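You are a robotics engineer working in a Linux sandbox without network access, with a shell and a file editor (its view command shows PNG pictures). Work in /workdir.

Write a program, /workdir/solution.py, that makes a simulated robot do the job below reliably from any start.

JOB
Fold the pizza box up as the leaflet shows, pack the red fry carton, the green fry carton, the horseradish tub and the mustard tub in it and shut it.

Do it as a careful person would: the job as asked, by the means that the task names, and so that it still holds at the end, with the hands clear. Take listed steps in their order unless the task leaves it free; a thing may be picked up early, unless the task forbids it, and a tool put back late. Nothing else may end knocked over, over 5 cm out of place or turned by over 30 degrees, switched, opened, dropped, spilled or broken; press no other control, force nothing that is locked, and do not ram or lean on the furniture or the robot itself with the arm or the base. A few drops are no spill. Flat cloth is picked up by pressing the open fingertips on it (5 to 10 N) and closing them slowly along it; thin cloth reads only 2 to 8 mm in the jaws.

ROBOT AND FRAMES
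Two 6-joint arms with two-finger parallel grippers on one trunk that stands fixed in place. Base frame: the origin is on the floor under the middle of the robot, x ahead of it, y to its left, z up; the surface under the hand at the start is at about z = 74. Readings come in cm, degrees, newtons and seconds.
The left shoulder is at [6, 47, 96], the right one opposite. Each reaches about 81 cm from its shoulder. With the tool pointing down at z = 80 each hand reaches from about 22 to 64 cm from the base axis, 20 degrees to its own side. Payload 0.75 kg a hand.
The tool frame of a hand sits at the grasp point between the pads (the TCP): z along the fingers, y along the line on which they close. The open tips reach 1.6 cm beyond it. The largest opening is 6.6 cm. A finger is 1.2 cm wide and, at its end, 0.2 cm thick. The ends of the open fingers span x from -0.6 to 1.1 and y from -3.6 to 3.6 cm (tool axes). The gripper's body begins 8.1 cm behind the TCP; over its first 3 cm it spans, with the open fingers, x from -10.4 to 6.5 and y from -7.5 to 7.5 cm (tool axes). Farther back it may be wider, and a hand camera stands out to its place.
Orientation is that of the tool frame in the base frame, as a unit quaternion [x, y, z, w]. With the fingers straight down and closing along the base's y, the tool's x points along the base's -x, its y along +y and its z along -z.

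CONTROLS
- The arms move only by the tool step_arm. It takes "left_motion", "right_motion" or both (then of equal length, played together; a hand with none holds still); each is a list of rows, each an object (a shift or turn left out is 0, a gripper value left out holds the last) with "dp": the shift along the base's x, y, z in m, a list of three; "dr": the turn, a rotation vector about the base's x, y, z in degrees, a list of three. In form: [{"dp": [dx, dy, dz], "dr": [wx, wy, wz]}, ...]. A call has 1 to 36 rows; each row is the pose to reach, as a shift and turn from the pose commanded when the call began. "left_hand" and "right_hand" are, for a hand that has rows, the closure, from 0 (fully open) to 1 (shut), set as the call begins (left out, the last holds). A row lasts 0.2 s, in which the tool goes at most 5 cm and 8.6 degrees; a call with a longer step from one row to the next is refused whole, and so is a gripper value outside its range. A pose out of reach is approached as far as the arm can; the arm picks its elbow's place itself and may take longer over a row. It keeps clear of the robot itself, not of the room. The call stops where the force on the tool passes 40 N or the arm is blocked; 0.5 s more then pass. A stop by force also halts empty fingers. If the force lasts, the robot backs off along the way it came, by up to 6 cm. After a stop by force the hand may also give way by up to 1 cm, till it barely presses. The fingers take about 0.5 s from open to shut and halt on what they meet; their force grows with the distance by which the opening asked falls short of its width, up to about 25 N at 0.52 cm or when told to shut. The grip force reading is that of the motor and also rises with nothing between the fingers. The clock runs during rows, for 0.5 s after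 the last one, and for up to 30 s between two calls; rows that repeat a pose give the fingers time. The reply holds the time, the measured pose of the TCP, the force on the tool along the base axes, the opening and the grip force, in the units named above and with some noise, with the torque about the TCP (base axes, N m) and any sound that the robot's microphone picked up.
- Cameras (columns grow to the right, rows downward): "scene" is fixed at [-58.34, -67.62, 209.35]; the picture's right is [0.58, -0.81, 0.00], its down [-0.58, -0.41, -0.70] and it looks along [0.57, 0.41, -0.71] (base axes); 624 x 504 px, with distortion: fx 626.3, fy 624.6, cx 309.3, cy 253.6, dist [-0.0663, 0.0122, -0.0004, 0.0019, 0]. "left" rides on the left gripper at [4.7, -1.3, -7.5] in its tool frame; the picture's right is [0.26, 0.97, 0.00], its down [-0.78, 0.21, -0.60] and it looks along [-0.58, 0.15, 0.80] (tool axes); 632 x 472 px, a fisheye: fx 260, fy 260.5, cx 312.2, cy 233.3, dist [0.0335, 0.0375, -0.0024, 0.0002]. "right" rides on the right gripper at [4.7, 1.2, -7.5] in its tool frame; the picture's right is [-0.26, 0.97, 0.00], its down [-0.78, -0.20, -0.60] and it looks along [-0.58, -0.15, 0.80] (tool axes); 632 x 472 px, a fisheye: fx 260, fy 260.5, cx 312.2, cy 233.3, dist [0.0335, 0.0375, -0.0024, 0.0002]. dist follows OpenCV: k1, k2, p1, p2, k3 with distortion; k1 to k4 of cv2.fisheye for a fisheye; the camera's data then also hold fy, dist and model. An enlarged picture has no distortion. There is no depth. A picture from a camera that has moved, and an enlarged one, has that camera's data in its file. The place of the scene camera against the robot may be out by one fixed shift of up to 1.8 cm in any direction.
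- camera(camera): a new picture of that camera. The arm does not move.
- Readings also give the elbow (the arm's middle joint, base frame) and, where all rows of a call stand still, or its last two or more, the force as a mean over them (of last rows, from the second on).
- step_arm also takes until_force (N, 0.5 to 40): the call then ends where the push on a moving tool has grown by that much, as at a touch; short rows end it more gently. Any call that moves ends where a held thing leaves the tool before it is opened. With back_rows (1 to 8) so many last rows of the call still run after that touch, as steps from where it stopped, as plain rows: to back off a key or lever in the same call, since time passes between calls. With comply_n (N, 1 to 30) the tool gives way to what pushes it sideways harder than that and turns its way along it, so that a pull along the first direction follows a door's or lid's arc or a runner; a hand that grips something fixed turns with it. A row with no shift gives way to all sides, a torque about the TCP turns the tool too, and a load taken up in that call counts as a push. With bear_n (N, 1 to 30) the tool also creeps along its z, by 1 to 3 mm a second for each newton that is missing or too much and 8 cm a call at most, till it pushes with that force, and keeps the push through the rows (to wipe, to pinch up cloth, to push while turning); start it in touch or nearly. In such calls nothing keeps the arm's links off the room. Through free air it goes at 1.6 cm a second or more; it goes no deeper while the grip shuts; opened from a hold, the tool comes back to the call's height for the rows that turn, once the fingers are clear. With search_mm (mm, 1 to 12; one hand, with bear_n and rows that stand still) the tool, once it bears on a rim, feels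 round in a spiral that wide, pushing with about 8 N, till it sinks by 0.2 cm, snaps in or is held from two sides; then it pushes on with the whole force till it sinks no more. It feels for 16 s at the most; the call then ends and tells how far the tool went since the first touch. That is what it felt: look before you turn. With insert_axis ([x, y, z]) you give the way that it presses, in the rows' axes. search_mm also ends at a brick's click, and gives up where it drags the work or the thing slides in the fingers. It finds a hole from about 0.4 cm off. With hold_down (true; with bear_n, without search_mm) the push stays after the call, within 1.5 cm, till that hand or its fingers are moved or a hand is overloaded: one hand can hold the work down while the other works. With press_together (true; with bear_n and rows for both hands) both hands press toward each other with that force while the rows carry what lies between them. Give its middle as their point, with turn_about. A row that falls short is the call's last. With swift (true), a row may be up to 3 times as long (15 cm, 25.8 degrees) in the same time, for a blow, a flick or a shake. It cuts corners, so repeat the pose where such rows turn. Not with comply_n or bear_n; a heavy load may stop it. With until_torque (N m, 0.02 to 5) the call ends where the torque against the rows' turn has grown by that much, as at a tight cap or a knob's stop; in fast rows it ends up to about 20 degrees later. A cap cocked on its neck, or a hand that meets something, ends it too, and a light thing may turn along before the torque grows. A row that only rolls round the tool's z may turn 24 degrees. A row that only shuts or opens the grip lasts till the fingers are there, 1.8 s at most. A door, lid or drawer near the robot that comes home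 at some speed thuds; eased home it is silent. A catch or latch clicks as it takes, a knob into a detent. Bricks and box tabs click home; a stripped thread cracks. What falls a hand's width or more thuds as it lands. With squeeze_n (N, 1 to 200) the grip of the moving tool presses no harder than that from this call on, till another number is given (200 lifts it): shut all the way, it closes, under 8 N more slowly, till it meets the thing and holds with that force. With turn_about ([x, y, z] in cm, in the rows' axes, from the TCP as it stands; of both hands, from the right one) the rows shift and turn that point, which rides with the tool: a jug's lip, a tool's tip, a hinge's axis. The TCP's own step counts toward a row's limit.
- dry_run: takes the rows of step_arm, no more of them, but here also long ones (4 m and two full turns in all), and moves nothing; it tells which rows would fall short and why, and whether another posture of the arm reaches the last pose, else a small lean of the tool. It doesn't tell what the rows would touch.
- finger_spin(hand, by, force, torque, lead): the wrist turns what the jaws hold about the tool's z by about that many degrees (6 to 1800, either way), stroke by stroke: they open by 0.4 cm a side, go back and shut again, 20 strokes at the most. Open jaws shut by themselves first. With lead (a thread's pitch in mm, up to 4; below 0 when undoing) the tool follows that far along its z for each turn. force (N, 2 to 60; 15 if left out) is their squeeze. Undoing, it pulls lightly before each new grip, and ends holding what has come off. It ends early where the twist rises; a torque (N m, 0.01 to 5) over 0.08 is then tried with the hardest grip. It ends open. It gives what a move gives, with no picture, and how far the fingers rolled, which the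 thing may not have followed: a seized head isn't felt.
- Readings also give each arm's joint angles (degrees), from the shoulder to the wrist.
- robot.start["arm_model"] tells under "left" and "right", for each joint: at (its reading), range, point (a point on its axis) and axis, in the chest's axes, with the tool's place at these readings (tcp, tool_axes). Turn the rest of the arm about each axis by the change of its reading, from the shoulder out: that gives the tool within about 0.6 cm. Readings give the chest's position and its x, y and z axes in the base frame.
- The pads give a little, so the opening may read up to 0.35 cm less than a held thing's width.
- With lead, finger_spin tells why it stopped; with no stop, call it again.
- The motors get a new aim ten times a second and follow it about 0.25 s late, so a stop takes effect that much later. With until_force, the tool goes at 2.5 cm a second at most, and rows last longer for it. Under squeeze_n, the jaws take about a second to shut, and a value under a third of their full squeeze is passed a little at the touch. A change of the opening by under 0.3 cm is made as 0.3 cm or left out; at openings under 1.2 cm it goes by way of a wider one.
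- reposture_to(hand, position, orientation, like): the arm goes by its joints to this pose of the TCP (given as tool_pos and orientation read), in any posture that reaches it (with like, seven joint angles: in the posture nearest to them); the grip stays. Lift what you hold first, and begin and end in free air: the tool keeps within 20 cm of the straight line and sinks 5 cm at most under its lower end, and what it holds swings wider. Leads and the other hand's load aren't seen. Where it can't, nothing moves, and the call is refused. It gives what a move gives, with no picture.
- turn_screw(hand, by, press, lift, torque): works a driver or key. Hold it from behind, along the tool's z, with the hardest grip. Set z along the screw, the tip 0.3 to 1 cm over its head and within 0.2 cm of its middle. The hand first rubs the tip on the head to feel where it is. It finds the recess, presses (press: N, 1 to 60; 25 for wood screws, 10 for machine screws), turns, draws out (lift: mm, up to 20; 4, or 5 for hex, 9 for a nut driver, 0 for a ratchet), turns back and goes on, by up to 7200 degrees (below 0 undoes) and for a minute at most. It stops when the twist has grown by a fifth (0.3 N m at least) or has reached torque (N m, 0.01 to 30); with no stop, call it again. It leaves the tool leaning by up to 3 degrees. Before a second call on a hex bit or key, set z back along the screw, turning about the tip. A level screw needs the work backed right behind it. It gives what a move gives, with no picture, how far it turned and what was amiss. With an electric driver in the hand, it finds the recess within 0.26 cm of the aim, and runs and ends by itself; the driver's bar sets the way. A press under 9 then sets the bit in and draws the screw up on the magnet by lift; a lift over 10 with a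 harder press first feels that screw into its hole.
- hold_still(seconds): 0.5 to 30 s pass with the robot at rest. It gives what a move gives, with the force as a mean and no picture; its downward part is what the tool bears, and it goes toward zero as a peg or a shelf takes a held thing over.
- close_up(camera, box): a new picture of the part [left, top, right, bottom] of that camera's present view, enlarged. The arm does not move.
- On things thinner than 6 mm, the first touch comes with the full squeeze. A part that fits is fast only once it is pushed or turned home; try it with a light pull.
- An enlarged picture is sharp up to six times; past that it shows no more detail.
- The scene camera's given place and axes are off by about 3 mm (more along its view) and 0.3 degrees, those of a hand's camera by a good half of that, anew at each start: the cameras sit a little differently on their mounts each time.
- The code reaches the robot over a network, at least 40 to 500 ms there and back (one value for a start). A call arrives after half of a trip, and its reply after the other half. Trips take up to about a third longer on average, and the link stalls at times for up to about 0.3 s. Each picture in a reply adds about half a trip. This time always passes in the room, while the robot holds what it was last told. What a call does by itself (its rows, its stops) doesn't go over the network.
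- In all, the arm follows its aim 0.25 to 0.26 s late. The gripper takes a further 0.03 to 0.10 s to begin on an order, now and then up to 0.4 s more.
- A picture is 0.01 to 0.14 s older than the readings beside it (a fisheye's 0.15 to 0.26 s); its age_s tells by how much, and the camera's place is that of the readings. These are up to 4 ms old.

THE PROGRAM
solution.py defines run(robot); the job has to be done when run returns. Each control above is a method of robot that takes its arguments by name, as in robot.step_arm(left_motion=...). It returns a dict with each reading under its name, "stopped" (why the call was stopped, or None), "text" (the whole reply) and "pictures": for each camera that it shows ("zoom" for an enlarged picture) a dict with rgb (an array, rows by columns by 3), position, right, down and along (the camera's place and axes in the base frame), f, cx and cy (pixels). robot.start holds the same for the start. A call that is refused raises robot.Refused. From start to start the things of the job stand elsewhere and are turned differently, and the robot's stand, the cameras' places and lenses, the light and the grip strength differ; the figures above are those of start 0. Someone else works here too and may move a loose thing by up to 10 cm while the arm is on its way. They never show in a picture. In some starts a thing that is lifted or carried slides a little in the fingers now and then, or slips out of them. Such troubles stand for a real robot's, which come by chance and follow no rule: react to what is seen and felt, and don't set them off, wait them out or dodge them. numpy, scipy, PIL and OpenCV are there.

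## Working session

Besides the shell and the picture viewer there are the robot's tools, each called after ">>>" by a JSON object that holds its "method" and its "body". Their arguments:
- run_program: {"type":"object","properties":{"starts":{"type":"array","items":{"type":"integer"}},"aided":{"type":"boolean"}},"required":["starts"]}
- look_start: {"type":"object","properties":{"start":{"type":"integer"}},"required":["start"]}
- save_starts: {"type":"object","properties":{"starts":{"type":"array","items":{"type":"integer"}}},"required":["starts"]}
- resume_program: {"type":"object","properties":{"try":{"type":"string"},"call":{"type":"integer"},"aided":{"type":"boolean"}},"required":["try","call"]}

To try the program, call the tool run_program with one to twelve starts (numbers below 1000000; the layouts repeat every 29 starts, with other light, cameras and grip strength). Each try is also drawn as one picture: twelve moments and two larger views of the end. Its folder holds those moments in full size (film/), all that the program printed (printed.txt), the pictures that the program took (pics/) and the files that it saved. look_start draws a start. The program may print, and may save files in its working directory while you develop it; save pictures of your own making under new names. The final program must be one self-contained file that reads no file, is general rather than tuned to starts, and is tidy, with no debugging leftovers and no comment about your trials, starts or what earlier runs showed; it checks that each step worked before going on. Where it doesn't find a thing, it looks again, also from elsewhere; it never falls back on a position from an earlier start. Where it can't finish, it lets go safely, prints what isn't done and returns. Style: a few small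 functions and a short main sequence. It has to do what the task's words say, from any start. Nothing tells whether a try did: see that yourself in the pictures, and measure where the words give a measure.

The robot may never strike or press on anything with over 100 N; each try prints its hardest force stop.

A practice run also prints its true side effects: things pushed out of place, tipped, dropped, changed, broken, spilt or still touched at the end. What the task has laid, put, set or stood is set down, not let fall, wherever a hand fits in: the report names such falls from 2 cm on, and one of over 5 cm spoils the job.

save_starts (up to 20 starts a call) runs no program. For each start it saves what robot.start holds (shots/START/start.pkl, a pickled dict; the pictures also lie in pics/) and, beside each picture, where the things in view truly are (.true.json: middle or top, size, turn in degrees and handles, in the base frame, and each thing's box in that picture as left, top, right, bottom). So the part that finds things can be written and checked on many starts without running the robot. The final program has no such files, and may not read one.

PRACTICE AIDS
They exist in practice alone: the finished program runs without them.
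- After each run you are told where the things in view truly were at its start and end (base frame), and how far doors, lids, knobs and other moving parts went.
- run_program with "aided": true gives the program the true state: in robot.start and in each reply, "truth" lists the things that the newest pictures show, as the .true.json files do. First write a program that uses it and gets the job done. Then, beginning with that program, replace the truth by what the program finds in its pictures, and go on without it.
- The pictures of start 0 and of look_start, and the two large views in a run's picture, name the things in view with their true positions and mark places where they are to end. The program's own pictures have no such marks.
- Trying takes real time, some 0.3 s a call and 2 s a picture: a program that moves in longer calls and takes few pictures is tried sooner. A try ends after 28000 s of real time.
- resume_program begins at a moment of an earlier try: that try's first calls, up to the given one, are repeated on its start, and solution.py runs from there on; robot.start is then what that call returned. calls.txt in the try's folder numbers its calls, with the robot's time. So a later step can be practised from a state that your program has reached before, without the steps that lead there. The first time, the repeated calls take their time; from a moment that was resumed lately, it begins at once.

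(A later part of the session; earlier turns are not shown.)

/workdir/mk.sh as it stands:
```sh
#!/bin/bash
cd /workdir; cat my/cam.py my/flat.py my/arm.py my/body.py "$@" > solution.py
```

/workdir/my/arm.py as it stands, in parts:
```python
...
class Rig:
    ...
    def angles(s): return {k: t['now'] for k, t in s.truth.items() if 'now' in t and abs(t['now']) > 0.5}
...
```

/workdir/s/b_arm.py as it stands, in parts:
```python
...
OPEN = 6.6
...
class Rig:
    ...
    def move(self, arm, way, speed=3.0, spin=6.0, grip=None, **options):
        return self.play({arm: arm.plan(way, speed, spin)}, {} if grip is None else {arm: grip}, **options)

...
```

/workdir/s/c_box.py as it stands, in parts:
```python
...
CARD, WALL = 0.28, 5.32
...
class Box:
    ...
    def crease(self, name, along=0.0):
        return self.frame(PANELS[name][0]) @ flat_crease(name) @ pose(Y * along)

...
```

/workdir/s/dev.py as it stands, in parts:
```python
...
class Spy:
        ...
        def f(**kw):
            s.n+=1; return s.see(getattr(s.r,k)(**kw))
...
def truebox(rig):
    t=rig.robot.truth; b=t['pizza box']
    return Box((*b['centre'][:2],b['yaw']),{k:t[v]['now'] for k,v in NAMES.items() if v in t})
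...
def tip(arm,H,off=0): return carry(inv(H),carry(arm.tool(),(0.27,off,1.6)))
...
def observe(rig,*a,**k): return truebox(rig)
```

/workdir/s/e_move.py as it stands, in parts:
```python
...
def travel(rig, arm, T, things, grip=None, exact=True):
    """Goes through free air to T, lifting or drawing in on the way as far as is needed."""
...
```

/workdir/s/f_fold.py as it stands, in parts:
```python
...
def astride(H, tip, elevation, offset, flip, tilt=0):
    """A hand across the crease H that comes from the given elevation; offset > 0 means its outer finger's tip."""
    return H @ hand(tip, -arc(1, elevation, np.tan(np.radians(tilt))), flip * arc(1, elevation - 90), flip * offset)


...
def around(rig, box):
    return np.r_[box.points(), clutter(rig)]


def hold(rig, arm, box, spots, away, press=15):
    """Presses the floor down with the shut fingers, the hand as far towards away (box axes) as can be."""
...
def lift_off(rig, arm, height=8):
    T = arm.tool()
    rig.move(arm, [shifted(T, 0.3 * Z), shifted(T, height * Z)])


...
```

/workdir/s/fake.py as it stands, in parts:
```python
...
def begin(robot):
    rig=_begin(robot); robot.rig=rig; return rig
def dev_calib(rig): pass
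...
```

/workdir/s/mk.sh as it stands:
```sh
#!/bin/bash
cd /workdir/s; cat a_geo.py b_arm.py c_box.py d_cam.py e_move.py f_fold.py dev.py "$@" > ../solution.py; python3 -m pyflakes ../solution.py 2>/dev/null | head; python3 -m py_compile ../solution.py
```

>>> {"method": "run_program", "body": {"starts": [5,9,7], "aided": true}}

```text
start 5: the program ran to its end; ended at 215 s after 94 calls; force stops 0; side effects: fry box is still touched; picture: runs/033_start5/film.png
truly, at the start (base frame, cm): pizza box middle [41.1, 10.1, 74.1], turned -168.0 degrees; red fry carton middle [51.9, -34.3, 75.2], turned -29.0 degrees; pizza box inside top [41.2, 9.9, 74.3], turned -168.0 degrees; green fry carton middle [68.0, -22.2, 75.2], turned 116.0 degrees; horseradish tub middle [34.0, 35.9, 75.3], turned -116.0 degrees; mustard tub middle [47.6, 41.4, 75.3], turned 103.0 degrees; pizza box front wall middle [38.6, 22.1, 74.1], turned to -0.0 degrees (shut 90.0, open 0.0); pizza box wall top middle [38.0, 25.1, 74.1], turned to -0.0 degrees (shut 90.0, open 0.0); pizza box inner wall middle [37.4, 27.9, 74.1], turned to -0.0 degrees (shut 90.0, open 0.0); pizza box left front ear middle [50.2, 24.5, 74.1], turned to -0.0 degrees (shut 90.0, open 0.0); pizza box right front ear middle [27.1, 19.6, 74.1], turned to -0.0 degrees (shut 90.0, open 0.0); pizza box right back ear middle [32.1, -4.3, 74.1], turned to 0.0 degrees (shut 90.0, open 0.0); pizza box left side middle [52.7, 12.5, 74.1], turned to 0.0 degrees (shut 90.0, open 0.0); pizza box right lid wing middle [35.6, -16.1, 74.1], turned to 0.0 degrees (shut 90.0, open 0.0); pizza box right side middle [29.6, 7.6, 74.1], turned to 0.0 degrees (shut 90.0, open 0.0); pizza box back wall middle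 [43.7, -2.0, 74.1], turned to -0.0 degrees (shut 90.0, open 0.0)
truly, at the end (base frame, cm): pizza box middle [41.7, 9.9, 74.1], turned -170.0 degrees; red fry carton middle [51.9, -34.3, 75.2], turned -29.0 degrees; pizza box inside top [41.7, 9.8, 74.3], turned -170.0 degrees; green fry carton middle [68.0, -22.2, 75.2], turned 116.0 degrees; horseradish tub middle [34.0, 35.9, 75.3], turned -116.0 degrees; mustard tub middle [47.6, 41.4, 75.3], turned 103.0 degrees; pizza box back wall middle [43.8, -2.2, 74.1], turned to 0.1 degrees (shut 90.0, open 0.0); pizza box right front ear middle [33.3, 18.2, 77.2], turned to 84.5 degrees (shut 90.0, open 0.0); pizza box front wall middle [39.5, 22.1, 74.2], turned to -0.0 degrees (shut 90.0, open 0.0); pizza box wall top middle [38.9, 25.0, 74.2], turned to 0.7 degrees (shut 90.0, open 0.0); pizza box right back ear middle [34.1, -3.9, 76.7], turned to -6.8 degrees (shut 90.0, open 0.0); pizza box right side middle [32.2, 8.2, 76.8], turned to 80.5 degrees (shut 90.0, open 0.0); pizza box inner wall middle [38.4, 27.9, 74.6], turned to 9.2 degrees (shut 90.0, open 0.0); pizza box left back ear middle [55.4, 0.0, 74.2], turned to 0.2 degrees (shut 90.0, open 0.0); pizza box left side middle [53.3, 12.0, 74.2], turned to 0.1 degrees (shut 90.0, open 0.0); pizza box left front ear middle [51.1, 24.1, 74.2], turned to -0.0 degrees (shut 90.0, open 0.0)
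truly, parts that move: pizza box front wall turns from 90 (shut) to 0 (open) degrees: -0 at the start, -0.2 to 0.3 on the way, -0 at the end; pizza box wall top turns from 90 (shut) to 0 (open) degrees: -0 at the start, -1.7 to 14.7 on the way, 0.7 at the end; pizza box inner wall turns from 90 (shut) to 0 (open) degrees: -0 at the start, -0.2 to 31.6 on the way, 9.2 at the end; pizza box left front ear turns from 90 (shut) to 0 (open) degrees: -0 at the start, -0 to -0 on the way, -0 at the end; pizza box right front ear turns from 90 (shut) to 0 (open) degrees: -0 at the start, -21.6 to 151 on the way, 84.5 at the end; pizza box right back ear turns from 90 (shut) to 0 (open) degrees: 0 at the start, -21.6 to 0.1 on the way, -6.8 at the end; pizza box left side turns from 90 (shut) to 0 (open) degrees: 0 at the start, 0 to 0.3 on the way, 0.1 at the end; pizza box right lid wing turns from 90 (shut) to 0 (open) degrees: 0 at the start, 0 to 0 on the way, 0 at the end
 | 41.4 10.1 74.1 -169.0  S+=144 FE+=-22 BE+=-22
[29 70s] side up | 41.4 10.1 74.1 -169.0  S+=80 FE+=-7 BE+=-7
pry ('side', -1) (7, 1, 10)
[35 85s] pry 104 4.75 5.12 True | 41.4 10.1 74.1 -169.0  S+=80 FE+=-7 BE+=-7
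[38 94s] pry 130 4.68 5.12 True | 41.4 10.1 74.1 -169.0  S+=80 FE+=-7 BE+=-7
[44 113s] top | 41.6 10.0 74.1 -170.0  S+=80 FE+=-7 BE+=-7
[45 115s] side up | 41.6 10.0 74.1 -170.0  S+=80 FE+=-7 BE+=-7
saved s 41_10 at call 45
[50 125s] ear pinched 0.22 | 41.6 10.0 74.1 -170.0  S+=91 FE+=2 BE+=-7
[51 132s] ear top 0.27 | 41.6 10.0 74.1 -170.0  S+=90 FE+=151 BE+=-7
[53 136s] ear in | 41.6 10.0 74.1 -170.0  S+=81 FE+=84 BE+=-7
[58 145s] ear pinched 0.0 | 41.6 10.0 74.1 -170.0  S+=81 FE+=84 BE+=-7
[59 152s] ear top 0.0 | 41.6 10.0 74.1 -170.0  S+=81 FE+=84 BE+=-7
[61 157s] ear in | 41.6 10.0 74.1 -170.0  S+=81 FE+=84 BE+=-7
saved e 41_10 at call 61
pry inner (0, 1, 0)
[66 167s] pry 104 5.8 5.07 True | 41.6 10.0 74.1 -170.0  top=9 inner=9 S+=81 FE+=84 BE+=-7
[69 176s] pry 130 5.59 5.06 True | 41.6 10.0 74.1 -170.0  top=15 inner=32 S+=81 FE+=84 BE+=-7
lift (-5, 1)
[74 186s] pinched 2.25 | 41.6 9.9 74.1 -170.0  inner=9 S+=81 FE+=84 BE+=-7
[75 188s] lift 0.0 | 41.6 9.9 74.1 -170.0  inner=9 S+=81 FE+=84 BE+=-7
[76 189s] lift 0.0 | 41.6 9.9 74.1 -170.0  inner=9 S+=80 FE+=84 BE+=-7
[77 190s] lift 0.0 | 41.6 9.9 74.1 -170.0  inner=9 S+=80 FE+=84 BE+=-7
[80 197s] front up | 41.7 9.9 74.1 -170.0  inner=9 S+=80 FE+=84 BE+=-7
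saved f 41_10 at call 80
[85 204s] fold 60 5.89 5.88 | 41.7 9.9 74.1 -170.0  inner=9 S+=80 FE+=84 BE+=-7
[86 205s] fold 85 5.31 5.35 | 41.7 9.9 74.1 -170.0  inner=9 S+=80 FE+=84 BE+=-7
[87 206s] fold 105 4.7 4.71 | 41.7 9.9 74.1 -170.0  inner=9 S+=80 FE+=84 BE+=-7
[88 207s] fold 125 3.91 3.9 | 41.7 9.9 74.1 -170.0  inner=9 S+=80 FE+=84 BE+=-7
[89 208s] fold 145 2.9 2.94 | 41.7 9.9 74.1 -170.0  inner=9 S+=80 FE+=84 BE+=-7
[90 209s] fold 165 1.9 1.86 | 41.7 9.9 74.1 -170.0  inner=9 S+=80 FE+=84 BE+=-7
[91 210s] fold 180 0.99 0.98 | 41.7 9.9 74.1 -170.0  inner=9 S+=80 FE+=84 BE+=-7
[92 213s] squeezed 0.0 : 0.0
right_grasp_force: 17.9
right_joint angles: [44.3, 57.6, 0.0, 61.1, 41.2, 46.3, 97.7]
right_elbow: [26.41, -27.11, 106.98]
left joints allow a turn about the tool's z of: [230.0, -110.0]
chest position: [-0.02, 0.02, 95.99]
chest axes: [[1.0, 0.0, 0.0003], [0.0, 1.0, 0.0], [-0.0003, 0.0, 1.0]] | 41.7 9.9 74.1 -170.0  inner=9 S+=80 FE+=84 BE+=-7
[93 215s] rolled | 41.7 9.9 74.1 -170.0  inner=9 S+=80 FE+=84 BE+=-7
saved r 41_10 at call 93

start 9: the program crashed; ended at 180 s after 72 calls; force stops 2, the hardest at 45 N; side effects: fry box is still touched; picture: runs/033_start9/film.png
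truly, at the start (base frame, cm): pizza box middle [42.6, 8.4, 74.1], turned -165.0 degrees; red fry carton middle [46.0, -33.6, 75.2], turned 81.0 degrees; pizza box inside top [42.6, 8.2, 74.3], turned -165.0 degrees; green fry carton middle [66.2, -31.8, 75.2], turned -130.0 degrees; horseradish tub middle [34.1, 37.7, 75.3], turned -53.0 degrees; mustard tub middle [56.4, 41.0, 75.3], turned -22.0 degrees; pizza box right back ear middle [34.3, -6.5, 74.1], turned to 0.0 degrees (shut 90.0, open 0.0); pizza box wall top middle [38.6, 23.2, 74.1], turned to -0.0 degrees (shut 90.0, open 0.0); pizza box front wall middle [39.4, 20.3, 74.1], turned to -0.0 degrees (shut 90.0, open 0.0); pizza box inner wall middle [37.9, 26.0, 74.1], turned to -0.0 degrees (shut 90.0, open 0.0); pizza box right front ear middle [28.0, 17.2, 74.1], turned to -0.0 degrees (shut 90.0, open 0.0); pizza box right side middle [31.2, 5.4, 74.1], turned to 0.0 degrees (shut 90.0, open 0.0); pizza box right lid wing middle [38.4, -18.0, 74.1], turned to 0.0 degrees (shut 90.0, open 0.0); pizza box back wall middle [45.7, -3.5, 74.1], turned to -0.0 degrees (shut 90.0, open 0.0); pizza box left front ear middle [50.8, 23.3, 74.1], turned to -0.0 degrees (shut 90.0, open 0.0); pizza box lid middle [48.8, -14.9, 74.1], turned to 0.0 degrees (shut 90.0, open 0.0)
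truly, at the end (base frame, cm): pizza box middle [42.2, 7.0, 74.1], turned -161.0 degrees; red fry carton middle [46.0, -33.6, 75.2], turned 81.0 degrees; pizza box inside top [42.3, 6.9, 74.3], turned -161.0 degrees; green fry carton middle [66.2, -31.8, 75.2], turned -130.0 degrees; horseradish tub middle [34.1, 37.7, 75.3], turned -53.0 degrees; mustard tub middle [56.4, 41.0, 75.3], turned -22.0 degrees; pizza box inner wall middle [36.3, 24.2, 74.8], turned to 11.0 degrees (shut 90.0, open 0.0); pizza box wall top middle [37.2, 21.5, 74.2], turned to 2.2 degrees (shut 90.0, open 0.0); pizza box front wall middle [38.2, 18.7, 74.1], turned to -0.0 degrees (shut 90.0, open 0.0); pizza box back wall middle [46.3, -4.6, 74.1], turned to 0.0 degrees (shut 90.0, open 0.0); pizza box left side middle [53.4, 10.9, 74.2], turned to 0.1 degrees (shut 90.0, open 0.0); pizza box left front ear middle [49.4, 22.5, 74.2], turned to 0.0 degrees (shut 90.0, open 0.0); pizza box left back ear middle [57.4, -0.7, 74.2], turned to 0.1 degrees (shut 90.0, open 0.0); pizza box right side middle [31.1, 3.2, 74.2], turned to 0.0 degrees (shut 90.0, open 0.0); pizza box right front ear middle [27.1, 14.7, 74.2], turned to 0.0 degrees (shut 90.0, open 0.0); pizza box right back ear middle [35.1, -8.4, 74.2], turned to 0.0 degrees (shut 90.0, open 0.0)
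truly, parts that move: pizza box right back ear turns from 90 (shut) to 0 (open) degrees: 0 at the start, 0 to 0.1 on the way, 0 at the end; pizza box wall top turns from 90 (shut) to 0 (open) degrees: -0 at the start, -0 to 13.8 on the way, 2.2 at the end; pizza box front wall turns from 90 (shut) to 0 (open) degrees: -0 at the start, -0.2 to 0.1 on the way, -0 at the end; pizza box inner wall turns from 90 (shut) to 0 (open) degrees: -0 at the start, -0.2 to 31.5 on the way, 11 at the end; pizza box right front ear turns from 90 (shut) to 0 (open) degrees: -0 at the start, -0 to 0.1 on the way, 0 at the end; pizza box right side turns from 90 (shut) to 0 (open) degrees: 0 at the start, 0 to 0.3 on the way, 0 at the end; pizza box right lid wing turns from 90 (shut) to 0 (open) degrees: 0 at the start, 0 to 0 on the way, 0 at the end; pizza box back wall turns from 90 (shut) to 0 (open) degrees: -0 at the start, -0 to 0.1 on the way, 0 at the end
 -0.46 -2.92 -2.44 -2.09 -1.13 -0.47  0.03  0.04  0.11  0.07 -0.19  0.08  0.05]
right [-0.03  0.16 -0.3   0.39  3.68  0.56  1.2  -0.19 -0.13  0.03  0.05  0.18 -0.14 -0.03 -0.03]
saved c 43_8 at call 9
hold ((0, 6), 90, 35, 1)
[13 30s] held | 42.6 8.4 74.1 -165.0 
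pry ('side', 1) (-7, -1, -10)
[19 43s] pry 104 4.75 5.28 True | 42.6 8.4 74.1 -165.0 
[22 52s] pry 130 4.35 5.3 True | 42.6 8.4 74.1 -165.0 
STOP stopped in row 2 (left hand): the force on the tool passed its limit at 45 N (the readings are from after the 
STOP stopped in row 2 (left hand): the force on the tool passed its limit at 41 N (the readings are from after the 
[29 69s] top | 43.7 7.9 74.2 -167.0 
[30 71s] side up | 43.7 7.9 74.2 -167.0 
pry ('side', -1) (7, 1, 10)
[37 85s] pry 104 4.6 5.77 True | 44.2 8.3 74.1 -168.0 
[40 94s] pry 130 4.65 5.57 True | 44.1 8.3 74.1 -167.0 
[46 111s] top | 42.0 7.2 74.1 -161.0 
[47 113s] side up | 42.0 7.2 74.1 -161.0 
saved s 43_8 at call 47
[52 124s] ear pinched 0.0 | 42.0 7.2 74.1 -161.0 
[53 131s] ear top 0.0 | 42.0 7.2 74.1 -161.0 
[55 136s] ear in | 42.0 7.2 74.1 -161.0 
[59 144s] ear pinched 0.0 | 42.0 7.2 74.1 -161.0 
[60 152s] ear top 0.0 | 42.0 7.2 74.1 -161.0 
[62 156s] ear in | 42.0 7.2 74.1 -161.0 
saved e 43_8 at call 62
pry inner (0, 1, 0)
[68 169s] pry 104 5.75 5.02 True | 42.0 7.2 74.1 -161.0  top=9 inner=9
[71 178s] pry 130 5.55 4.94 True | 42.1 7.1 74.1 -161.0  top=14 inner=32
Traceback (most recent call last):
  File "solution.py", line 674, in run
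    raise_front(rig,L)
    ~~~~~~~~~~~^^^^^^^
  File "solution.py", line 542, in raise_front
    at = lift_by(rig, arm, 'inner', 5.15, bends, [0, -3, 3, -5, 5])
  File "solution.py", line 525, in lift_by
    _, option = choose(rig, [arm], list(product(alongs, FLIPS)), lambda *o: [at(*o, bends[0], 3, 0.4)] + [at(*o, b) for b in bends[::3]],
                ~~~~~~^^^^^^^^^^^^^^^^^^^^^^^^^^^^^^^^^^^^^^^^^^^^^^^^^^^^^^^^^^^^^^^^^^^^^^^^^^^^^^^^^^^^^^^^^^^^^^^^^^^^^^^^^^^^^^^^^^^
  File "solution.py", line 366, in choose
    raise Failed('no posture reaches the work')
<run_path>.Failed: no posture reaches the work

start 7: the program crashed; ended at 105 s after 44 calls; force stops 1, the hardest at 46 N; side effects: fry box is still touched; picture: runs/033_start7/film.png
truly, at the start (base frame, cm): pizza box middle [41.7, 9.4, 74.1], turned 177.0 degrees; red fry carton middle [42.0, -34.7, 75.2], turned 66.0 degrees; pizza box inside top [41.7, 9.3, 74.3], turned 177.0 degrees; green fry carton middle [73.6, -26.4, 75.2], turned -144.0 degrees; horseradish tub middle [42.8, 44.9, 75.3], turned 29.0 degrees; mustard tub middle [56.5, 46.0, 75.3], turned 98.0 degrees; pizza box right lid wing middle [29.8, -14.5, 74.1], turned to 0.0 degrees (shut 90.0, open 0.0); pizza box lid middle [40.6, -14.7, 74.1], turned to 0.0 degrees (shut 90.0, open 0.0); pizza box right back ear middle [29.4, -2.3, 74.1], turned to 0.0 degrees (shut 90.0, open 0.0); pizza box back wall middle [41.2, -2.9, 74.1], turned to -0.0 degrees (shut 90.0, open 0.0); pizza box right front ear middle [30.5, 22.2, 74.1], turned to -0.0 degrees (shut 90.0, open 0.0); pizza box right side middle [29.9, 10.0, 74.1], turned to 0.0 degrees (shut 90.0, open 0.0); pizza box lid flap middle [40.1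, -26.0, 74.1], turned to 0.0 degrees (shut 90.0, open 0.0); pizza box front wall middle [42.3, 21.8, 74.1], turned to -0.0 degrees (shut 90.0, open 0.0); pizza box left lid wing middle [51.4, -15.5, 74.1], turned to 0.0 degrees (shut 90.0, open 0.0); pizza box wall top middle [42.4, 24.7, 74.1], turned to -0.0 degrees (shut 90.0, open 0.0)
truly, at the end (base frame, cm): pizza box middle [43.9, 9.2, 74.1], turned 175.0 degrees; red fry carton middle [42.0, -34.7, 75.2], turned 66.0 degrees; pizza box inside top [43.9, 9.0, 74.3], turned 175.0 degrees; green fry carton middle [73.6, -26.4, 75.2], turned -144.0 degrees; horseradish tub middle [42.8, 44.9, 75.3], turned 29.0 degrees; mustard tub middle [56.5, 46.0, 75.3], turned 98.0 degrees; pizza box back wall middle [42.8, -3.1, 74.1], turned to 0.0 degrees (shut 90.0, open 0.0); pizza box left front ear middle [56.7, 20.4, 74.2], turned to 0.2 degrees (shut 90.0, open 0.0); pizza box left side middle [55.7, 8.2, 74.1], turned to 0.0 degrees (shut 90.0, open 0.0); pizza box right back ear middle [31.1, -2.1, 74.2], turned to 0.3 degrees (shut 90.0, open 0.0); pizza box front wall middle [44.9, 21.4, 74.2], turned to 0.0 degrees (shut 90.0, open 0.0); pizza box right side middle [32.1, 10.2, 74.2], turned to 0.2 degrees (shut 90.0, open 0.0); pizza box wall top middle [45.2, 24.4, 74.2], turned to -0.0 degrees (shut 90.0, open 0.0); pizza box left back ear middle [54.6, -4.1, 74.2], turned to 0.3 degrees (shut 90.0, open 0.0); pizza box inner wall middle [45.4, 27.3, 74.2], turned to -0.0 degrees (shut 90.0, open 0.0); pizza box lid middle [41.8, -14.9, 74.2], turned to -0.0 degrees (shut 90.0, open 0.0)
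truly, parts that move: pizza box right lid wing turns from 90 (shut) to 0 (open) degrees: 0 at the start, 0 to 0 on the way, 0 at the end; pizza box lid turns from 90 (shut) to 0 (open) degrees: 0 at the start, -0.1 to 0 on the way, -0 at the end; pizza box right back ear turns from 90 (shut) to 0 (open) degrees: 0 at the start, 0 to 0.3 on the way, 0.3 at the end; pizza box back wall turns from 90 (shut) to 0 (open) degrees: -0 at the start, -0 to 0.1 on the way, 0 at the end; pizza box right front ear turns from 90 (shut) to 0 (open) degrees: -0 at the start, -0 to -0 on the way, 0 at the end; pizza box right side turns from 90 (shut) to 0 (open) degrees: 0 at the start, 0 to 0.5 on the way, 0.2 at the end; pizza box lid flap turns from 90 (shut) to 0 (open) degrees: 0 at the start, 0 to 0 on the way, 0 at the end; pizza box front wall turns from 90 (shut) to 0 (open) degrees: -0 at the start, -0 to 0.1 on the way, 0 at the end
left [ 0.52  0.24 -0.26 -1.28  1.09  2.21  0.4   0.01 -0.06  0.06  0.02  0.06 -0.15 -0.04 -0.05]
right [ 0.91 -0.21 -0.09 -2.73  1.34 -1.4   0.16  0.29  0.01 -0.15  0.06  0.02 -0.    0.05  0.06]
saved c 42_9 at call 9
hold ((0, 6), 90, 35, 1)
[13 30s] held | 41.7 9.5 74.1 177.0 
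pry ('side', 1) (-3, 1, 0)
[18 46s] pry 104 4.69 5.22 True | 41.7 9.5 74.1 177.0 
[21 55s] pry 130 4.44 5.2 True | 41.8 9.5 74.1 177.0 
STOP stopped in row 2 (left hand): the force on the tool passed its limit at 46 N (the readings are from after the 
[27 70s] top | 43.0 8.7 74.1 176.0 
[28 72s] side up | 43.0 8.7 74.1 176.0 
pry ('side', -1) (5, -1, 20)
[34 83s] pry 104 4.83 4.93 False | 43.8 9.0 74.1 175.0 
[41 96s] pry 104 4.44 5.28 True | 43.9 9.1 74.1 175.0 
[44 104s] pry 130 4.46 5.08 True | 43.9 9.2 74.1 175.0 
Traceback (most recent call last):
  File "solution.py", line 670, in run
    for s in (1,-1): raise_side(rig,L,s)
                     ~~~~~~~~~~^^^^^^^^^
  File "solution.py", line 490, in raise_side
    pry(rig, arm, name, WALL, [-3 * s, -5 * s, -7 * s])
    ~~~^^^^^^^^^^^^^^^^^^^^^^^^^^^^^^^^^^^^^^^^^^^^^^^^
  File "solution.py", line 480, in pry
    rig.move(arm, [T, T, shifted(T, 2 * Z)], grip=OPEN)
    ~~~~~~~~^^^^^^^^^^^^^^^^^^^^^^^^^^^^^^^^^^^^^^^^^^^
  File "solution.py", line 212, in move
    return self.play({arm: arm.plan(way, speed, spin)}, {} if grip is None else {arm: grip}, **options)
                           ~~~~~~~~^^^^^^^^^^^^^^^^^^
  File "solution.py", line 152, in plan
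    raise Failed(f'the {self.name} arm cannot reach {T[:3, 3].round()}')
<run_path>.Failed: the left arm cannot reach [54. 14. 77.]
```

```bash
cd /workdir/s && cat > x2.py <<'E'
def run(robot):
    rig=begin(robot); L,R=rig.arms
    dev_calib(rig)
    hold(rig,R,observe(rig),[(0,4),(3,4),(0,6),(3,6)],Y)
    for s,tilt in ((1,0),(-1,10)):
      for e,A,S in [(88,0,7.5),(88,4,7.5),(88,8,7.5),(88,12,7.5),(88,8,4),(88,4,12),(87,8,7.5),(89,8,7.5),(88,0,15)]:
        flip=1
        box=observe(rig); H=box.crease(('side',s),-7*s); F=-15*Z-A*H[:3,0]
        at=lambda el=e,height=CARD/2,w=OPEN: astride(H,np.array([WALL+0.6-OPEN,0,height]),el,-w/2,flip,tilt)
        try:
            travel(rig,L,at(e,2),around(rig,box),grip=OPEN)
            rig.move(L,[at(e,0.5),(at(),-15*Z)],speed=1)
            a,b=tip(L,H,-flip*3.3),tip(L,H,flip*3.3)
            rig.move(L,[(at(w=6.0),F)],grip=4.6,squeeze_n=S,rest=6); w=L.width; c=tip(L,H,flip*w/2); f=H[:3,:3].T@L.force
            rig.move(L,[(at(e+k,w=w),F) for k in (1,2,4,6,8)],rest=2)
            print(s,e,A,S,a[[0,2]],b[[0,2]],'gap',w,c[[0,2]],f.round(),'->',L.width,truebox(rig).angles['side',s])
            rig.move(L,[(at(e+8),-10*Z),at(e+4),at(e+2,1),at(e,2.5)],grip=OPEN)
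        except Failed as x: print(x)
    lift_off(rig,R)
E
./mk.sh x2.py
```

```text
(no output)
```

>>> {"method": "run_program", "body": {"starts": [5,24,7], "aided": true}}

```text
start 5: the program ran to its end; ended at 245 s after 126 calls; force stops 0; side effects: none; picture: runs/034_start5/film.png
truly, at the start (base frame, cm): pizza box middle [41.1, 10.1, 74.1], turned -168.0 degrees; red fry carton middle [51.9, -34.3, 75.2], turned -29.0 degrees; pizza box inside top [41.2, 9.9, 74.3], turned -168.0 degrees; green fry carton middle [68.0, -22.2, 75.2], turned 116.0 degrees; horseradish tub middle [34.0, 35.9, 75.3], turned -116.0 degrees; mustard tub middle [47.6, 41.4, 75.3], turned 103.0 degrees; pizza box front wall middle [38.6, 22.1, 74.1], turned to -0.0 degrees (shut 90.0, open 0.0); pizza box wall top middle [38.0, 25.1, 74.1], turned to -0.0 degrees (shut 90.0, open 0.0); pizza box inner wall middle [37.4, 27.9, 74.1], turned to -0.0 degrees (shut 90.0, open 0.0); pizza box left front ear middle [50.2, 24.5, 74.1], turned to -0.0 degrees (shut 90.0, open 0.0); pizza box right front ear middle [27.1, 19.6, 74.1], turned to -0.0 degrees (shut 90.0, open 0.0); pizza box right back ear middle [32.1, -4.3, 74.1], turned to 0.0 degrees (shut 90.0, open 0.0); pizza box left side middle [52.7, 12.5, 74.1], turned to 0.0 degrees (shut 90.0, open 0.0); pizza box right lid wing middle [35.6, -16.1, 74.1], turned to 0.0 degrees (shut 90.0, open 0.0); pizza box right side middle [29.6, 7.6, 74.1], turned to 0.0 degrees (shut 90.0, open 0.0); pizza box back wall middle [43.7, -2.0, 74.1], turned to -0.0 degrees (shut 90.0, open 0.0)
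truly, at the end (base frame, cm): pizza box middle [39.9, 9.5, 74.1], turned -159.0 degrees; red fry carton middle [51.8, -34.5, 75.2], turned -28.0 degrees; pizza box inside top [40.0, 9.4, 74.3], turned -159.0 degrees; green fry carton middle [68.0, -22.2, 75.2], turned 116.0 degrees; horseradish tub middle [34.0, 35.9, 75.3], turned -116.0 degrees; mustard tub middle [47.6, 41.4, 75.3], turned 103.0 degrees; pizza box left front ear middle [46.5, 25.2, 74.2], turned to 0.4 degrees (shut 90.0, open 0.0); pizza box left side middle [51.0, 13.8, 74.2], turned to 0.1 degrees (shut 90.0, open 0.0); pizza box back wall middle [44.4, -2.0, 74.1], turned to 0.0 degrees (shut 90.0, open 0.0); pizza box front wall middle [35.5, 21.0, 74.2], turned to 0.4 degrees (shut 90.0, open 0.0); pizza box wall top middle [34.4, 23.8, 74.2], turned to 0.0 degrees (shut 90.0, open 0.0); pizza box left back ear middle [55.4, 2.4, 74.2], turned to 0.5 degrees (shut 90.0, open 0.0); pizza box right back ear middle [33.4, -6.2, 74.2], turned to 0.3 degrees (shut 90.0, open 0.0); pizza box right side middle [28.9, 5.3, 74.2], turned to 0.5 degrees (shut 90.0, open 0.0); pizza box inner wall middle [33.3, 26.6, 74.2], turned to 0.0 degrees (shut 90.0, open 0.0); pizza box lid middle [48.7, -13.0, 74.1], turned to -0.0 degrees (shut 90.0, open 0.0)
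truly, parts that move: pizza box front wall turns from 90 (shut) to 0 (open) degrees: -0 at the start, -0 to 0.9 on the way, 0.4 at the end; pizza box wall top turns from 90 (shut) to 0 (open) degrees: -0 at the start, -0 to -0 on the way, 0 at the end; pizza box inner wall turns from 90 (shut) to 0 (open) degrees: -0 at the start, -0 to -0 on the way, 0 at the end; pizza box left front ear turns from 90 (shut) to 0 (open) degrees: -0 at the start, -0 to 0.5 on the way, 0.4 at the end; pizza box right front ear turns from 90 (shut) to 0 (open) degrees: -0 at the start, -0 to -0 on the way, 0 at the end; pizza box right back ear turns from 90 (shut) to 0 (open) degrees: 0 at the start, 0 to 0.3 on the way, 0.3 at the end; pizza box left side turns from 90 (shut) to 0 (open) degrees: 0 at the start, 0 to 9 on the way, 0.1 at the end; pizza box right lid wing turns from 90 (shut) to 0 (open) degrees: 0 at the start, 0 to 0 on the way, 0 at the end
left [-0.24  0.8  -0.48 -1.26  1.29  0.   -0.04 -0.2   0.33  0.07  0.11 -0.12 -0.05 -0.01 -0.02]
right [ 0.61  0.46 -0.02 -3.19  0.92  0.15  0.11  0.37  0.07  0.17  0.05 -0.01 -0.06  0.05  0.02]
hold ((0, 6), 90, 35, 1)
1 88 0 7.5 [-0.55  0.23] [6.04 0.04] gap 5.88 [5.32 0.09] [ 5. -5. 22.] -> 5.85 8.9
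1 88 4 7.5 [-0.53  0.24] [6.07 0.03] gap 5.89 [5.38 0.  ] [ 12. -10.  25.] -> 5.87 8.9
1 88 8 7.5 [-0.48  0.2 ] [ 6.12 -0.05] gap 5.8 [ 5.03 -0.1 ] [16. -8. 21.] -> 5.75 7.9
1 88 12 7.5 [-0.57  0.22] [ 6.03 -0.02] gap 5.78 [ 4.25 -0.16] [17. -7. 20.] -> 5.75 7.2
1 88 8 4 [-0.55  0.19] [ 6.04 -0.03] gap 5.94 [ 5.19 -0.04] [19. -7. 22.] -> 5.91 8.3
1 88 4 12 [-0.74  0.23] [ 5.86 -0.01] gap 6.05 [ 5.34 -0.07] [11. -5. 20.] -> 6.02 9.4
1 87 8 7.5 [-0.61  0.2 ] [ 5.98 -0.15] gap 6.55 [ 5.91 -0.15] [23. -8. 24.] -> 6.05 6.6
1 89 8 7.5 [-0.69  0.23] [5.91 0.15] gap 5.96 [4.99 0.04] [14. -2. 22.] -> 5.94 7.8
1 88 0 15 [-0.68  0.14] [ 5.91 -0.09] gap 6.01 [5.33 0.  ] [ 7. -4. 22.] -> 5.96 9.6
-1 88 0 7.5 [-0.68  0.07] [ 5.92 -0.15] gap 5.85 [ 5.15 -0.07] [13. -8.  8.] -> 5.82 8.7
-1 88 4 7.5 [-0.78  0.03] [ 5.81 -0.18] gap 5.85 [ 5.04 -0.16] [18. -7. 11.] -> 5.82 8.0
-1 88 8 7.5 [-0.53  0.06] [ 6.07 -0.13] gap 4.7 [ 3.82 -0.16] [16. -3. 11.] -> 4.37 0.1
-1 88 12 7.5 [-0.6   0.12] [ 6.   -0.07] gap 5.8 [ 4.52 -0.16] [24. -2.  8.] -> 4.54 0.1
-1 88 8 4 [-0.76  0.11] [ 5.84 -0.11] gap 5.91 [ 4.9  -0.14] [19. -7. 10.] -> 5.87 7.2
-1 88 4 12 [-0.64  0.14] [ 5.96 -0.11] gap 5.81 [ 5.07 -0.14] [15. -8.  8.] -> 5.8 8.8
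-1 87 8 7.5 [-0.59  0.1 ] [ 6.   -0.19] gap 5.8 [ 4.71 -0.13] [14. -4. 13.] -> 5.19 4.0
-1 89 8 7.5 [-1.01  0.08] [ 5.59 -0.06] gap 6.17 [ 4.9  -0.07] [17. -4.  8.] -> 6.13 8.4
-1 88 0 15 [-0.59  0.11] [ 6.   -0.14] gap 4.94 [5.18 0.1 ] [ 8. -6.  8.] -> 4.91 9.0

start 24: the program ran to its end; ended at 135 s after 69 calls; force stops 1, the hardest at 40 N; side effects: none; picture: runs/034_start24/film.png
truly, at the start (base frame, cm): pizza box middle [39.2, 9.2, 74.1], turned 168.0 degrees; red fry carton middle [39.9, -34.8, 75.2], turned -78.0 degrees; pizza box inside top [39.2, 9.0, 74.3], turned 168.0 degrees; green fry carton middle [66.6, -32.6, 75.2], turned 164.0 degrees; horseradish tub middle [51.6, 45.3, 75.3], turned 72.0 degrees; mustard tub middle [32.6, 43.8, 75.3], turned -73.0 degrees; pizza box lid middle [34.0, -14.4, 74.1], turned to 0.0 degrees (shut 90.0, open 0.0); pizza box back wall middle [36.6, -2.9, 74.1], turned to -0.0 degrees (shut 90.0, open 0.0); pizza box right lid wing middle [23.4, -12.4, 74.1], turned to 0.0 degrees (shut 90.0, open 0.0); pizza box right back ear middle [25.1, -0.2, 74.1], turned to 0.0 degrees (shut 90.0, open 0.0); pizza box left lid wing middle [44.5, -17.1, 74.1], turned to 0.0 degrees (shut 90.0, open 0.0); pizza box left back ear middle [48.1, -5.3, 74.1], turned to 0.0 degrees (shut 90.0, open 0.0); pizza box inner wall middle [43.2, 27.0, 74.1], turned to -0.0 degrees (shut 90.0, open 0.0); pizza box wall top middle [42.5, 24.1, 74.1], turned to -0.0 degrees (shut 90.0, open 0.0); pizza box lid flap middle [31.6, -25.5, 74.1], turned to 0.0 degrees (shut 90.0, open 0.0); pizza box front wall middle [41.9, 21.2, 74.1], turned to -0.0 degrees (shut 90.0, open 0.0)
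truly, at the end (base frame, cm): pizza box middle [43.5, 7.7, 74.1], turned 164.0 degrees; red fry carton middle [39.9, -34.8, 75.2], turned -78.0 degrees; pizza box inside top [43.5, 7.6, 74.3], turned 164.0 degrees; green fry carton middle [66.6, -32.6, 75.2], turned 164.0 degrees; horseradish tub middle [51.6, 45.3, 75.3], turned 72.0 degrees; mustard tub middle [32.6, 43.8, 75.3], turned -73.0 degrees; pizza box right front ear middle [35.5, 22.7, 74.2], turned to 0.0 degrees (shut 90.0, open 0.0); pizza box right side middle [32.1, 10.9, 74.2], turned to 0.0 degrees (shut 90.0, open 0.0); pizza box front wall middle [46.8, 19.6, 74.2], turned to 0.1 degrees (shut 90.0, open 0.0); pizza box wall top middle [47.6, 22.5, 74.2], turned to 0.0 degrees (shut 90.0, open 0.0); pizza box right back ear middle [28.8, -0.9, 74.2], turned to 0.3 degrees (shut 90.0, open 0.0); pizza box back wall middle [40.2, -4.2, 74.2], turned to 0.0 degrees (shut 90.0, open 0.0); pizza box inner wall middle [48.4, 25.3, 74.2], turned to -0.0 degrees (shut 90.0, open 0.0); pizza box left side middle [54.9, 4.5, 74.2], turned to 0.1 degrees (shut 90.0, open 0.0); pizza box left back ear middle [51.6, -7.3, 74.2], turned to 0.1 degrees (shut 90.0, open 0.0); pizza box right lid wing middle [26.5, -12.9, 74.2], turned to 0.1 degrees (shut 90.0, open 0.0)
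truly, parts that move: pizza box lid turns from 90 (shut) to 0 (open) degrees: 0 at the start, -0.1 to 0 on the way, -0 at the end; pizza box back wall turns from 90 (shut) to 0 (open) degrees: -0 at the start, -0 to 0.1 on the way, 0 at the end; pizza box right lid wing turns from 90 (shut) to 0 (open) degrees: 0 at the start, 0 to 0.1 on the way, 0.1 at the end; pizza box right back ear turns from 90 (shut) to 0 (open) degrees: 0 at the start, 0 to 0.3 on the way, 0.3 at the end; pizza box left lid wing turns from 90 (shut) to 0 (open) degrees: 0 at the start, 0 to 0 on the way, 0 at the end; pizza box left back ear turns from 90 (shut) to 0 (open) degrees: 0 at the start, 0 to 0.2 on the way, 0.1 at the end; pizza box inner wall turns from 90 (shut) to 0 (open) degrees: -0 at the start, -0 to -0 on the way, -0 at the end; pizza box wall top turns from 90 (shut) to 0 (open) degrees: -0 at the start, -0 to -0 on the way, 0 at the end
left [-0.4   0.52 -0.22  0.46 -1.25 -1.95 -0.68  0.02  0.28 -0.04 -0.   -0.05  0.18 -0.05 -0.03]
right [ 0.05 -0.05 -0.35  1.34  0.61  2.06  0.49 -0.39 -0.23  0.16  0.06  0.15 -0.13  0.11  0.06]
hold ((3, 6), 105, 35, 1)
1 88 0 7.5 [-0.49  0.15] [ 6.1  -0.02] gap 5.77 [5.3  0.01] [ 6. -5. 21.] -> 5.74 8.9
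1 88 4 7.5 [-0.77  0.15] [ 5.83 -0.09] gap 6.13 [ 5.35 -0.09] [15. -6. 22.] -> 6.08 9.0
1 88 8 7.5 [-0.78  0.16] [ 5.82 -0.04] gap 6.19 [ 5.24 -0.13] [18. -2. 19.] -> 6.19 7.6
STOP stopped in row 3 (left hand): the force on the tool passed its limit at 40 N (the readings are from after the 
1 88 12 7.5 [-0.54  0.19] [ 6.05 -0.05] gap 5.88 [ 5.27 -0.13] [24. -4. 29.] -> 6.5 0.5
1 88 8 4 [-0.58  0.21] [6.02 0.  ] gap 5.43 [ 4.75 -0.11] [12. -1. 20.] -> 5.32 6.3
1 88 4 12 [-0.54  0.2 ] [6.06 0.01] gap 5.85 [ 4.93 -0.05] [12. -3. 20.] -> 5.82 8.3
1 87 8 7.5 [-0.77  0.28] [ 5.82 -0.06] gap 6.13 [ 5.78 -0.07] [18. -0. 28.] -> 5.54 4.7
1 89 8 7.5 [-0.57  0.19] [6.03 0.06] gap 5.82 [ 4.5  -0.14] [13. -1. 17.] -> 5.68 7.0
1 88 0 15 [-0.81  0.16] [ 5.79 -0.09] gap 6.19 [ 5.46 -0.04] [11. -5. 27.] -> 6.16 9.6
the left arm cannot reach [57. 11. 78.]
the left arm cannot reach [57. 11. 78.]
the left arm cannot reach [57. 11. 78.]
the left arm cannot reach [57. 11. 78.]
the left arm cannot reach [57. 11. 78.]
the left arm cannot reach [57. 11. 78.]
the left arm cannot reach [57. 11. 78.]
the left arm cannot reach [57. 11. 78.]
the left arm cannot reach [57. 11. 78.]

start 7: the program ran to its end; ended at 187 s after 92 calls; force stops 0; side effects: none; picture: runs/034_start7/film.png
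truly, at the start (base frame, cm): pizza box middle [41.7, 9.4, 74.1], turned 177.0 degrees; red fry carton middle [42.0, -34.7, 75.2], turned 66.0 degrees; pizza box inside top [41.7, 9.3, 74.3], turned 177.0 degrees; green fry carton middle [73.6, -26.4, 75.2], turned -144.0 degrees; horseradish tub middle [42.8, 44.9, 75.3], turned 29.0 degrees; mustard tub middle [56.5, 46.0, 75.3], turned 98.0 degrees; pizza box right lid wing middle [29.8, -14.5, 74.1], turned to 0.0 degrees (shut 90.0, open 0.0); pizza box lid middle [40.6, -14.7, 74.1], turned to 0.0 degrees (shut 90.0, open 0.0); pizza box right back ear middle [29.4, -2.3, 74.1], turned to 0.0 degrees (shut 90.0, open 0.0); pizza box back wall middle [41.2, -2.9, 74.1], turned to -0.0 degrees (shut 90.0, open 0.0); pizza box right front ear middle [30.5, 22.2, 74.1], turned to -0.0 degrees (shut 90.0, open 0.0); pizza box right side middle [29.9, 10.0, 74.1], turned to 0.0 degrees (shut 90.0, open 0.0); pizza box lid flap middle [40.1, -26.0, 74.1], turned to 0.0 degrees (shut 90.0, open 0.0); pizza box front wall middle [42.3, 21.8, 74.1], turned to -0.0 degrees (shut 90.0, open 0.0); pizza box left lid wing middle [51.4, -15.5, 74.1], turned to 0.0 degrees (shut 90.0, open 0.0); pizza box wall top middle [42.4, 24.7, 74.1], turned to -0.0 degrees (shut 90.0, open 0.0)
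truly, at the end (base frame, cm): pizza box middle [42.7, 9.1, 74.1], turned 174.0 degrees; red fry carton middle [42.0, -34.7, 75.2], turned 66.0 degrees; pizza box inside top [42.7, 9.0, 74.3], turned 174.0 degrees; green fry carton middle [73.6, -26.4, 75.2], turned -144.0 degrees; horseradish tub middle [42.8, 44.9, 75.3], turned 29.0 degrees; mustard tub middle [56.5, 46.0, 75.3], turned 98.0 degrees; pizza box left front ear middle [55.7, 20.2, 74.2], turned to 0.0 degrees (shut 90.0, open 0.0); pizza box left side middle [54.5, 8.0, 74.2], turned to 0.1 degrees (shut 90.0, open 0.0); pizza box back wall middle [41.5, -3.1, 74.2], turned to 0.0 degrees (shut 90.0, open 0.0); pizza box front wall middle [43.9, 21.4, 74.2], turned to 0.3 degrees (shut 90.0, open 0.0); pizza box right back ear middle [29.8, -1.9, 74.2], turned to 0.1 degrees (shut 90.0, open 0.0); pizza box left back ear middle [53.2, -4.2, 74.2], turned to 0.3 degrees (shut 90.0, open 0.0); pizza box wall top middle [44.2, 24.4, 74.2], turned to -0.1 degrees (shut 90.0, open 0.0); pizza box right side middle [31.0, 10.3, 74.2], turned to 0.2 degrees (shut 90.0, open 0.0); pizza box inner wall middle [44.5, 27.3, 74.2], turned to -0.0 degrees (shut 90.0, open 0.0); pizza box lid middle [40.3, -14.9, 74.2], turned to -0.0 degrees (shut 90.0, open 0.0)
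truly, parts that move: pizza box right lid wing turns from 90 (shut) to 0 (open) degrees: 0 at the start, 0 to 0 on the way, 0 at the end; pizza box lid turns from 90 (shut) to 0 (open) degrees: 0 at the start, -0.2 to 0 on the way, -0 at the end; pizza box right back ear turns from 90 (shut) to 0 (open) degrees: 0 at the start, 0 to 0.1 on the way, 0.1 at the end; pizza box back wall turns from 90 (shut) to 0 (open) degrees: -0 at the start, -0 to 0.2 on the way, 0 at the end; pizza box right front ear turns from 90 (shut) to 0 (open) degrees: -0 at the start, -0 to 0.3 on the way, 0.3 at the end; pizza box right side turns from 90 (shut) to 0 (open) degrees: 0 at the start, 0 to 9.4 on the way, 0.2 at the end; pizza box lid flap turns from 90 (shut) to 0 (open) degrees: 0 at the start, 0 to 0 on the way, 0 at the end; pizza box front wall turns from 90 (shut) to 0 (open) degrees: -0 at the start, -0 to 0.6 on the way, 0.3 at the end
left [ 0.54  0.22 -0.25 -1.25  1.08  2.29  0.45  0.02 -0.04  0.07 -0.02  0.07 -0.17 -0.02 -0.03]
right [ 0.85 -0.1  -0.24 -2.71  1.44 -1.46  0.13  0.26 -0.01 -0.13  0.04 -0.   -0.04  0.1   0.09]
hold ((0, 6), 90, 35, 1)
1 88 0 7.5 [-0.49  0.05] [ 6.1  -0.14] gap 5.63 [ 5.18 -0.14] [ 2. -2. 18.] -> 5.61 8.6
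1 88 4 7.5 [-0.57  0.01] [ 6.03 -0.23] gap 5.7 [ 5.13 -0.19] [12. -6. 18.] -> 5.68 8.3
1 88 8 7.5 [-0.34  0.  ] [ 6.26 -0.17] gap 5.5 [ 4.89 -0.2 ] [15. -3. 21.] -> 5.47 7.6
1 88 12 7.5 [-0.67 -0.02] [ 5.92 -0.23] gap 5.91 [ 4.89 -0.29] [19. -1. 22.] -> 5.77 6.7
1 88 8 4 [-0.45  0.  ] [ 6.15 -0.2 ] gap 5.59 [ 4.92 -0.22] [16. -4. 22.] -> 5.54 8.3
1 88 4 12 [-0.6  -0.02] [ 6.   -0.21] gap 5.73 [ 5.2  -0.21] [10. -2. 19.] -> 5.7 9.2
1 87 8 7.5 [-0.39  0.02] [ 6.21 -0.27] gap 6.39 [ 6.02 -0.24] [19. -4. 28.] -> 5.45 5.7
1 89 8 7.5 [-0.67  0.04] [ 5.93 -0.04] gap 5.75 [ 4.94 -0.1 ] [18. -5. 22.] -> 5.73 8.8
1 88 0 15 [-0.5  -0.02] [ 6.09 -0.22] gap 5.66 [ 5.16 -0.14] [ 6. -3. 18.] -> 5.63 9.4
the left arm cannot reach [57. 14. 76.]
the left arm cannot reach [57. 14. 76.]
the left arm cannot reach [57. 14. 76.]
the left arm cannot reach [57. 14. 76.]
the left arm cannot reach [57. 14. 76.]
the left arm cannot reach [57. 14. 76.]
the left arm cannot reach [57. 14. 78.]
-1 89 8 7.5 [-0.39  0.06] [6.21 0.03] gap 5.52 [ 4.68 -0.15] [20. -4. 10.] -> 5.47 7.4
-1 88 0 15 [-0.84  0.02] [ 5.76 -0.17] gap 4.81 [5.02 0.1 ] [ 6. -2.  6.] -> 4.53 0.1
```

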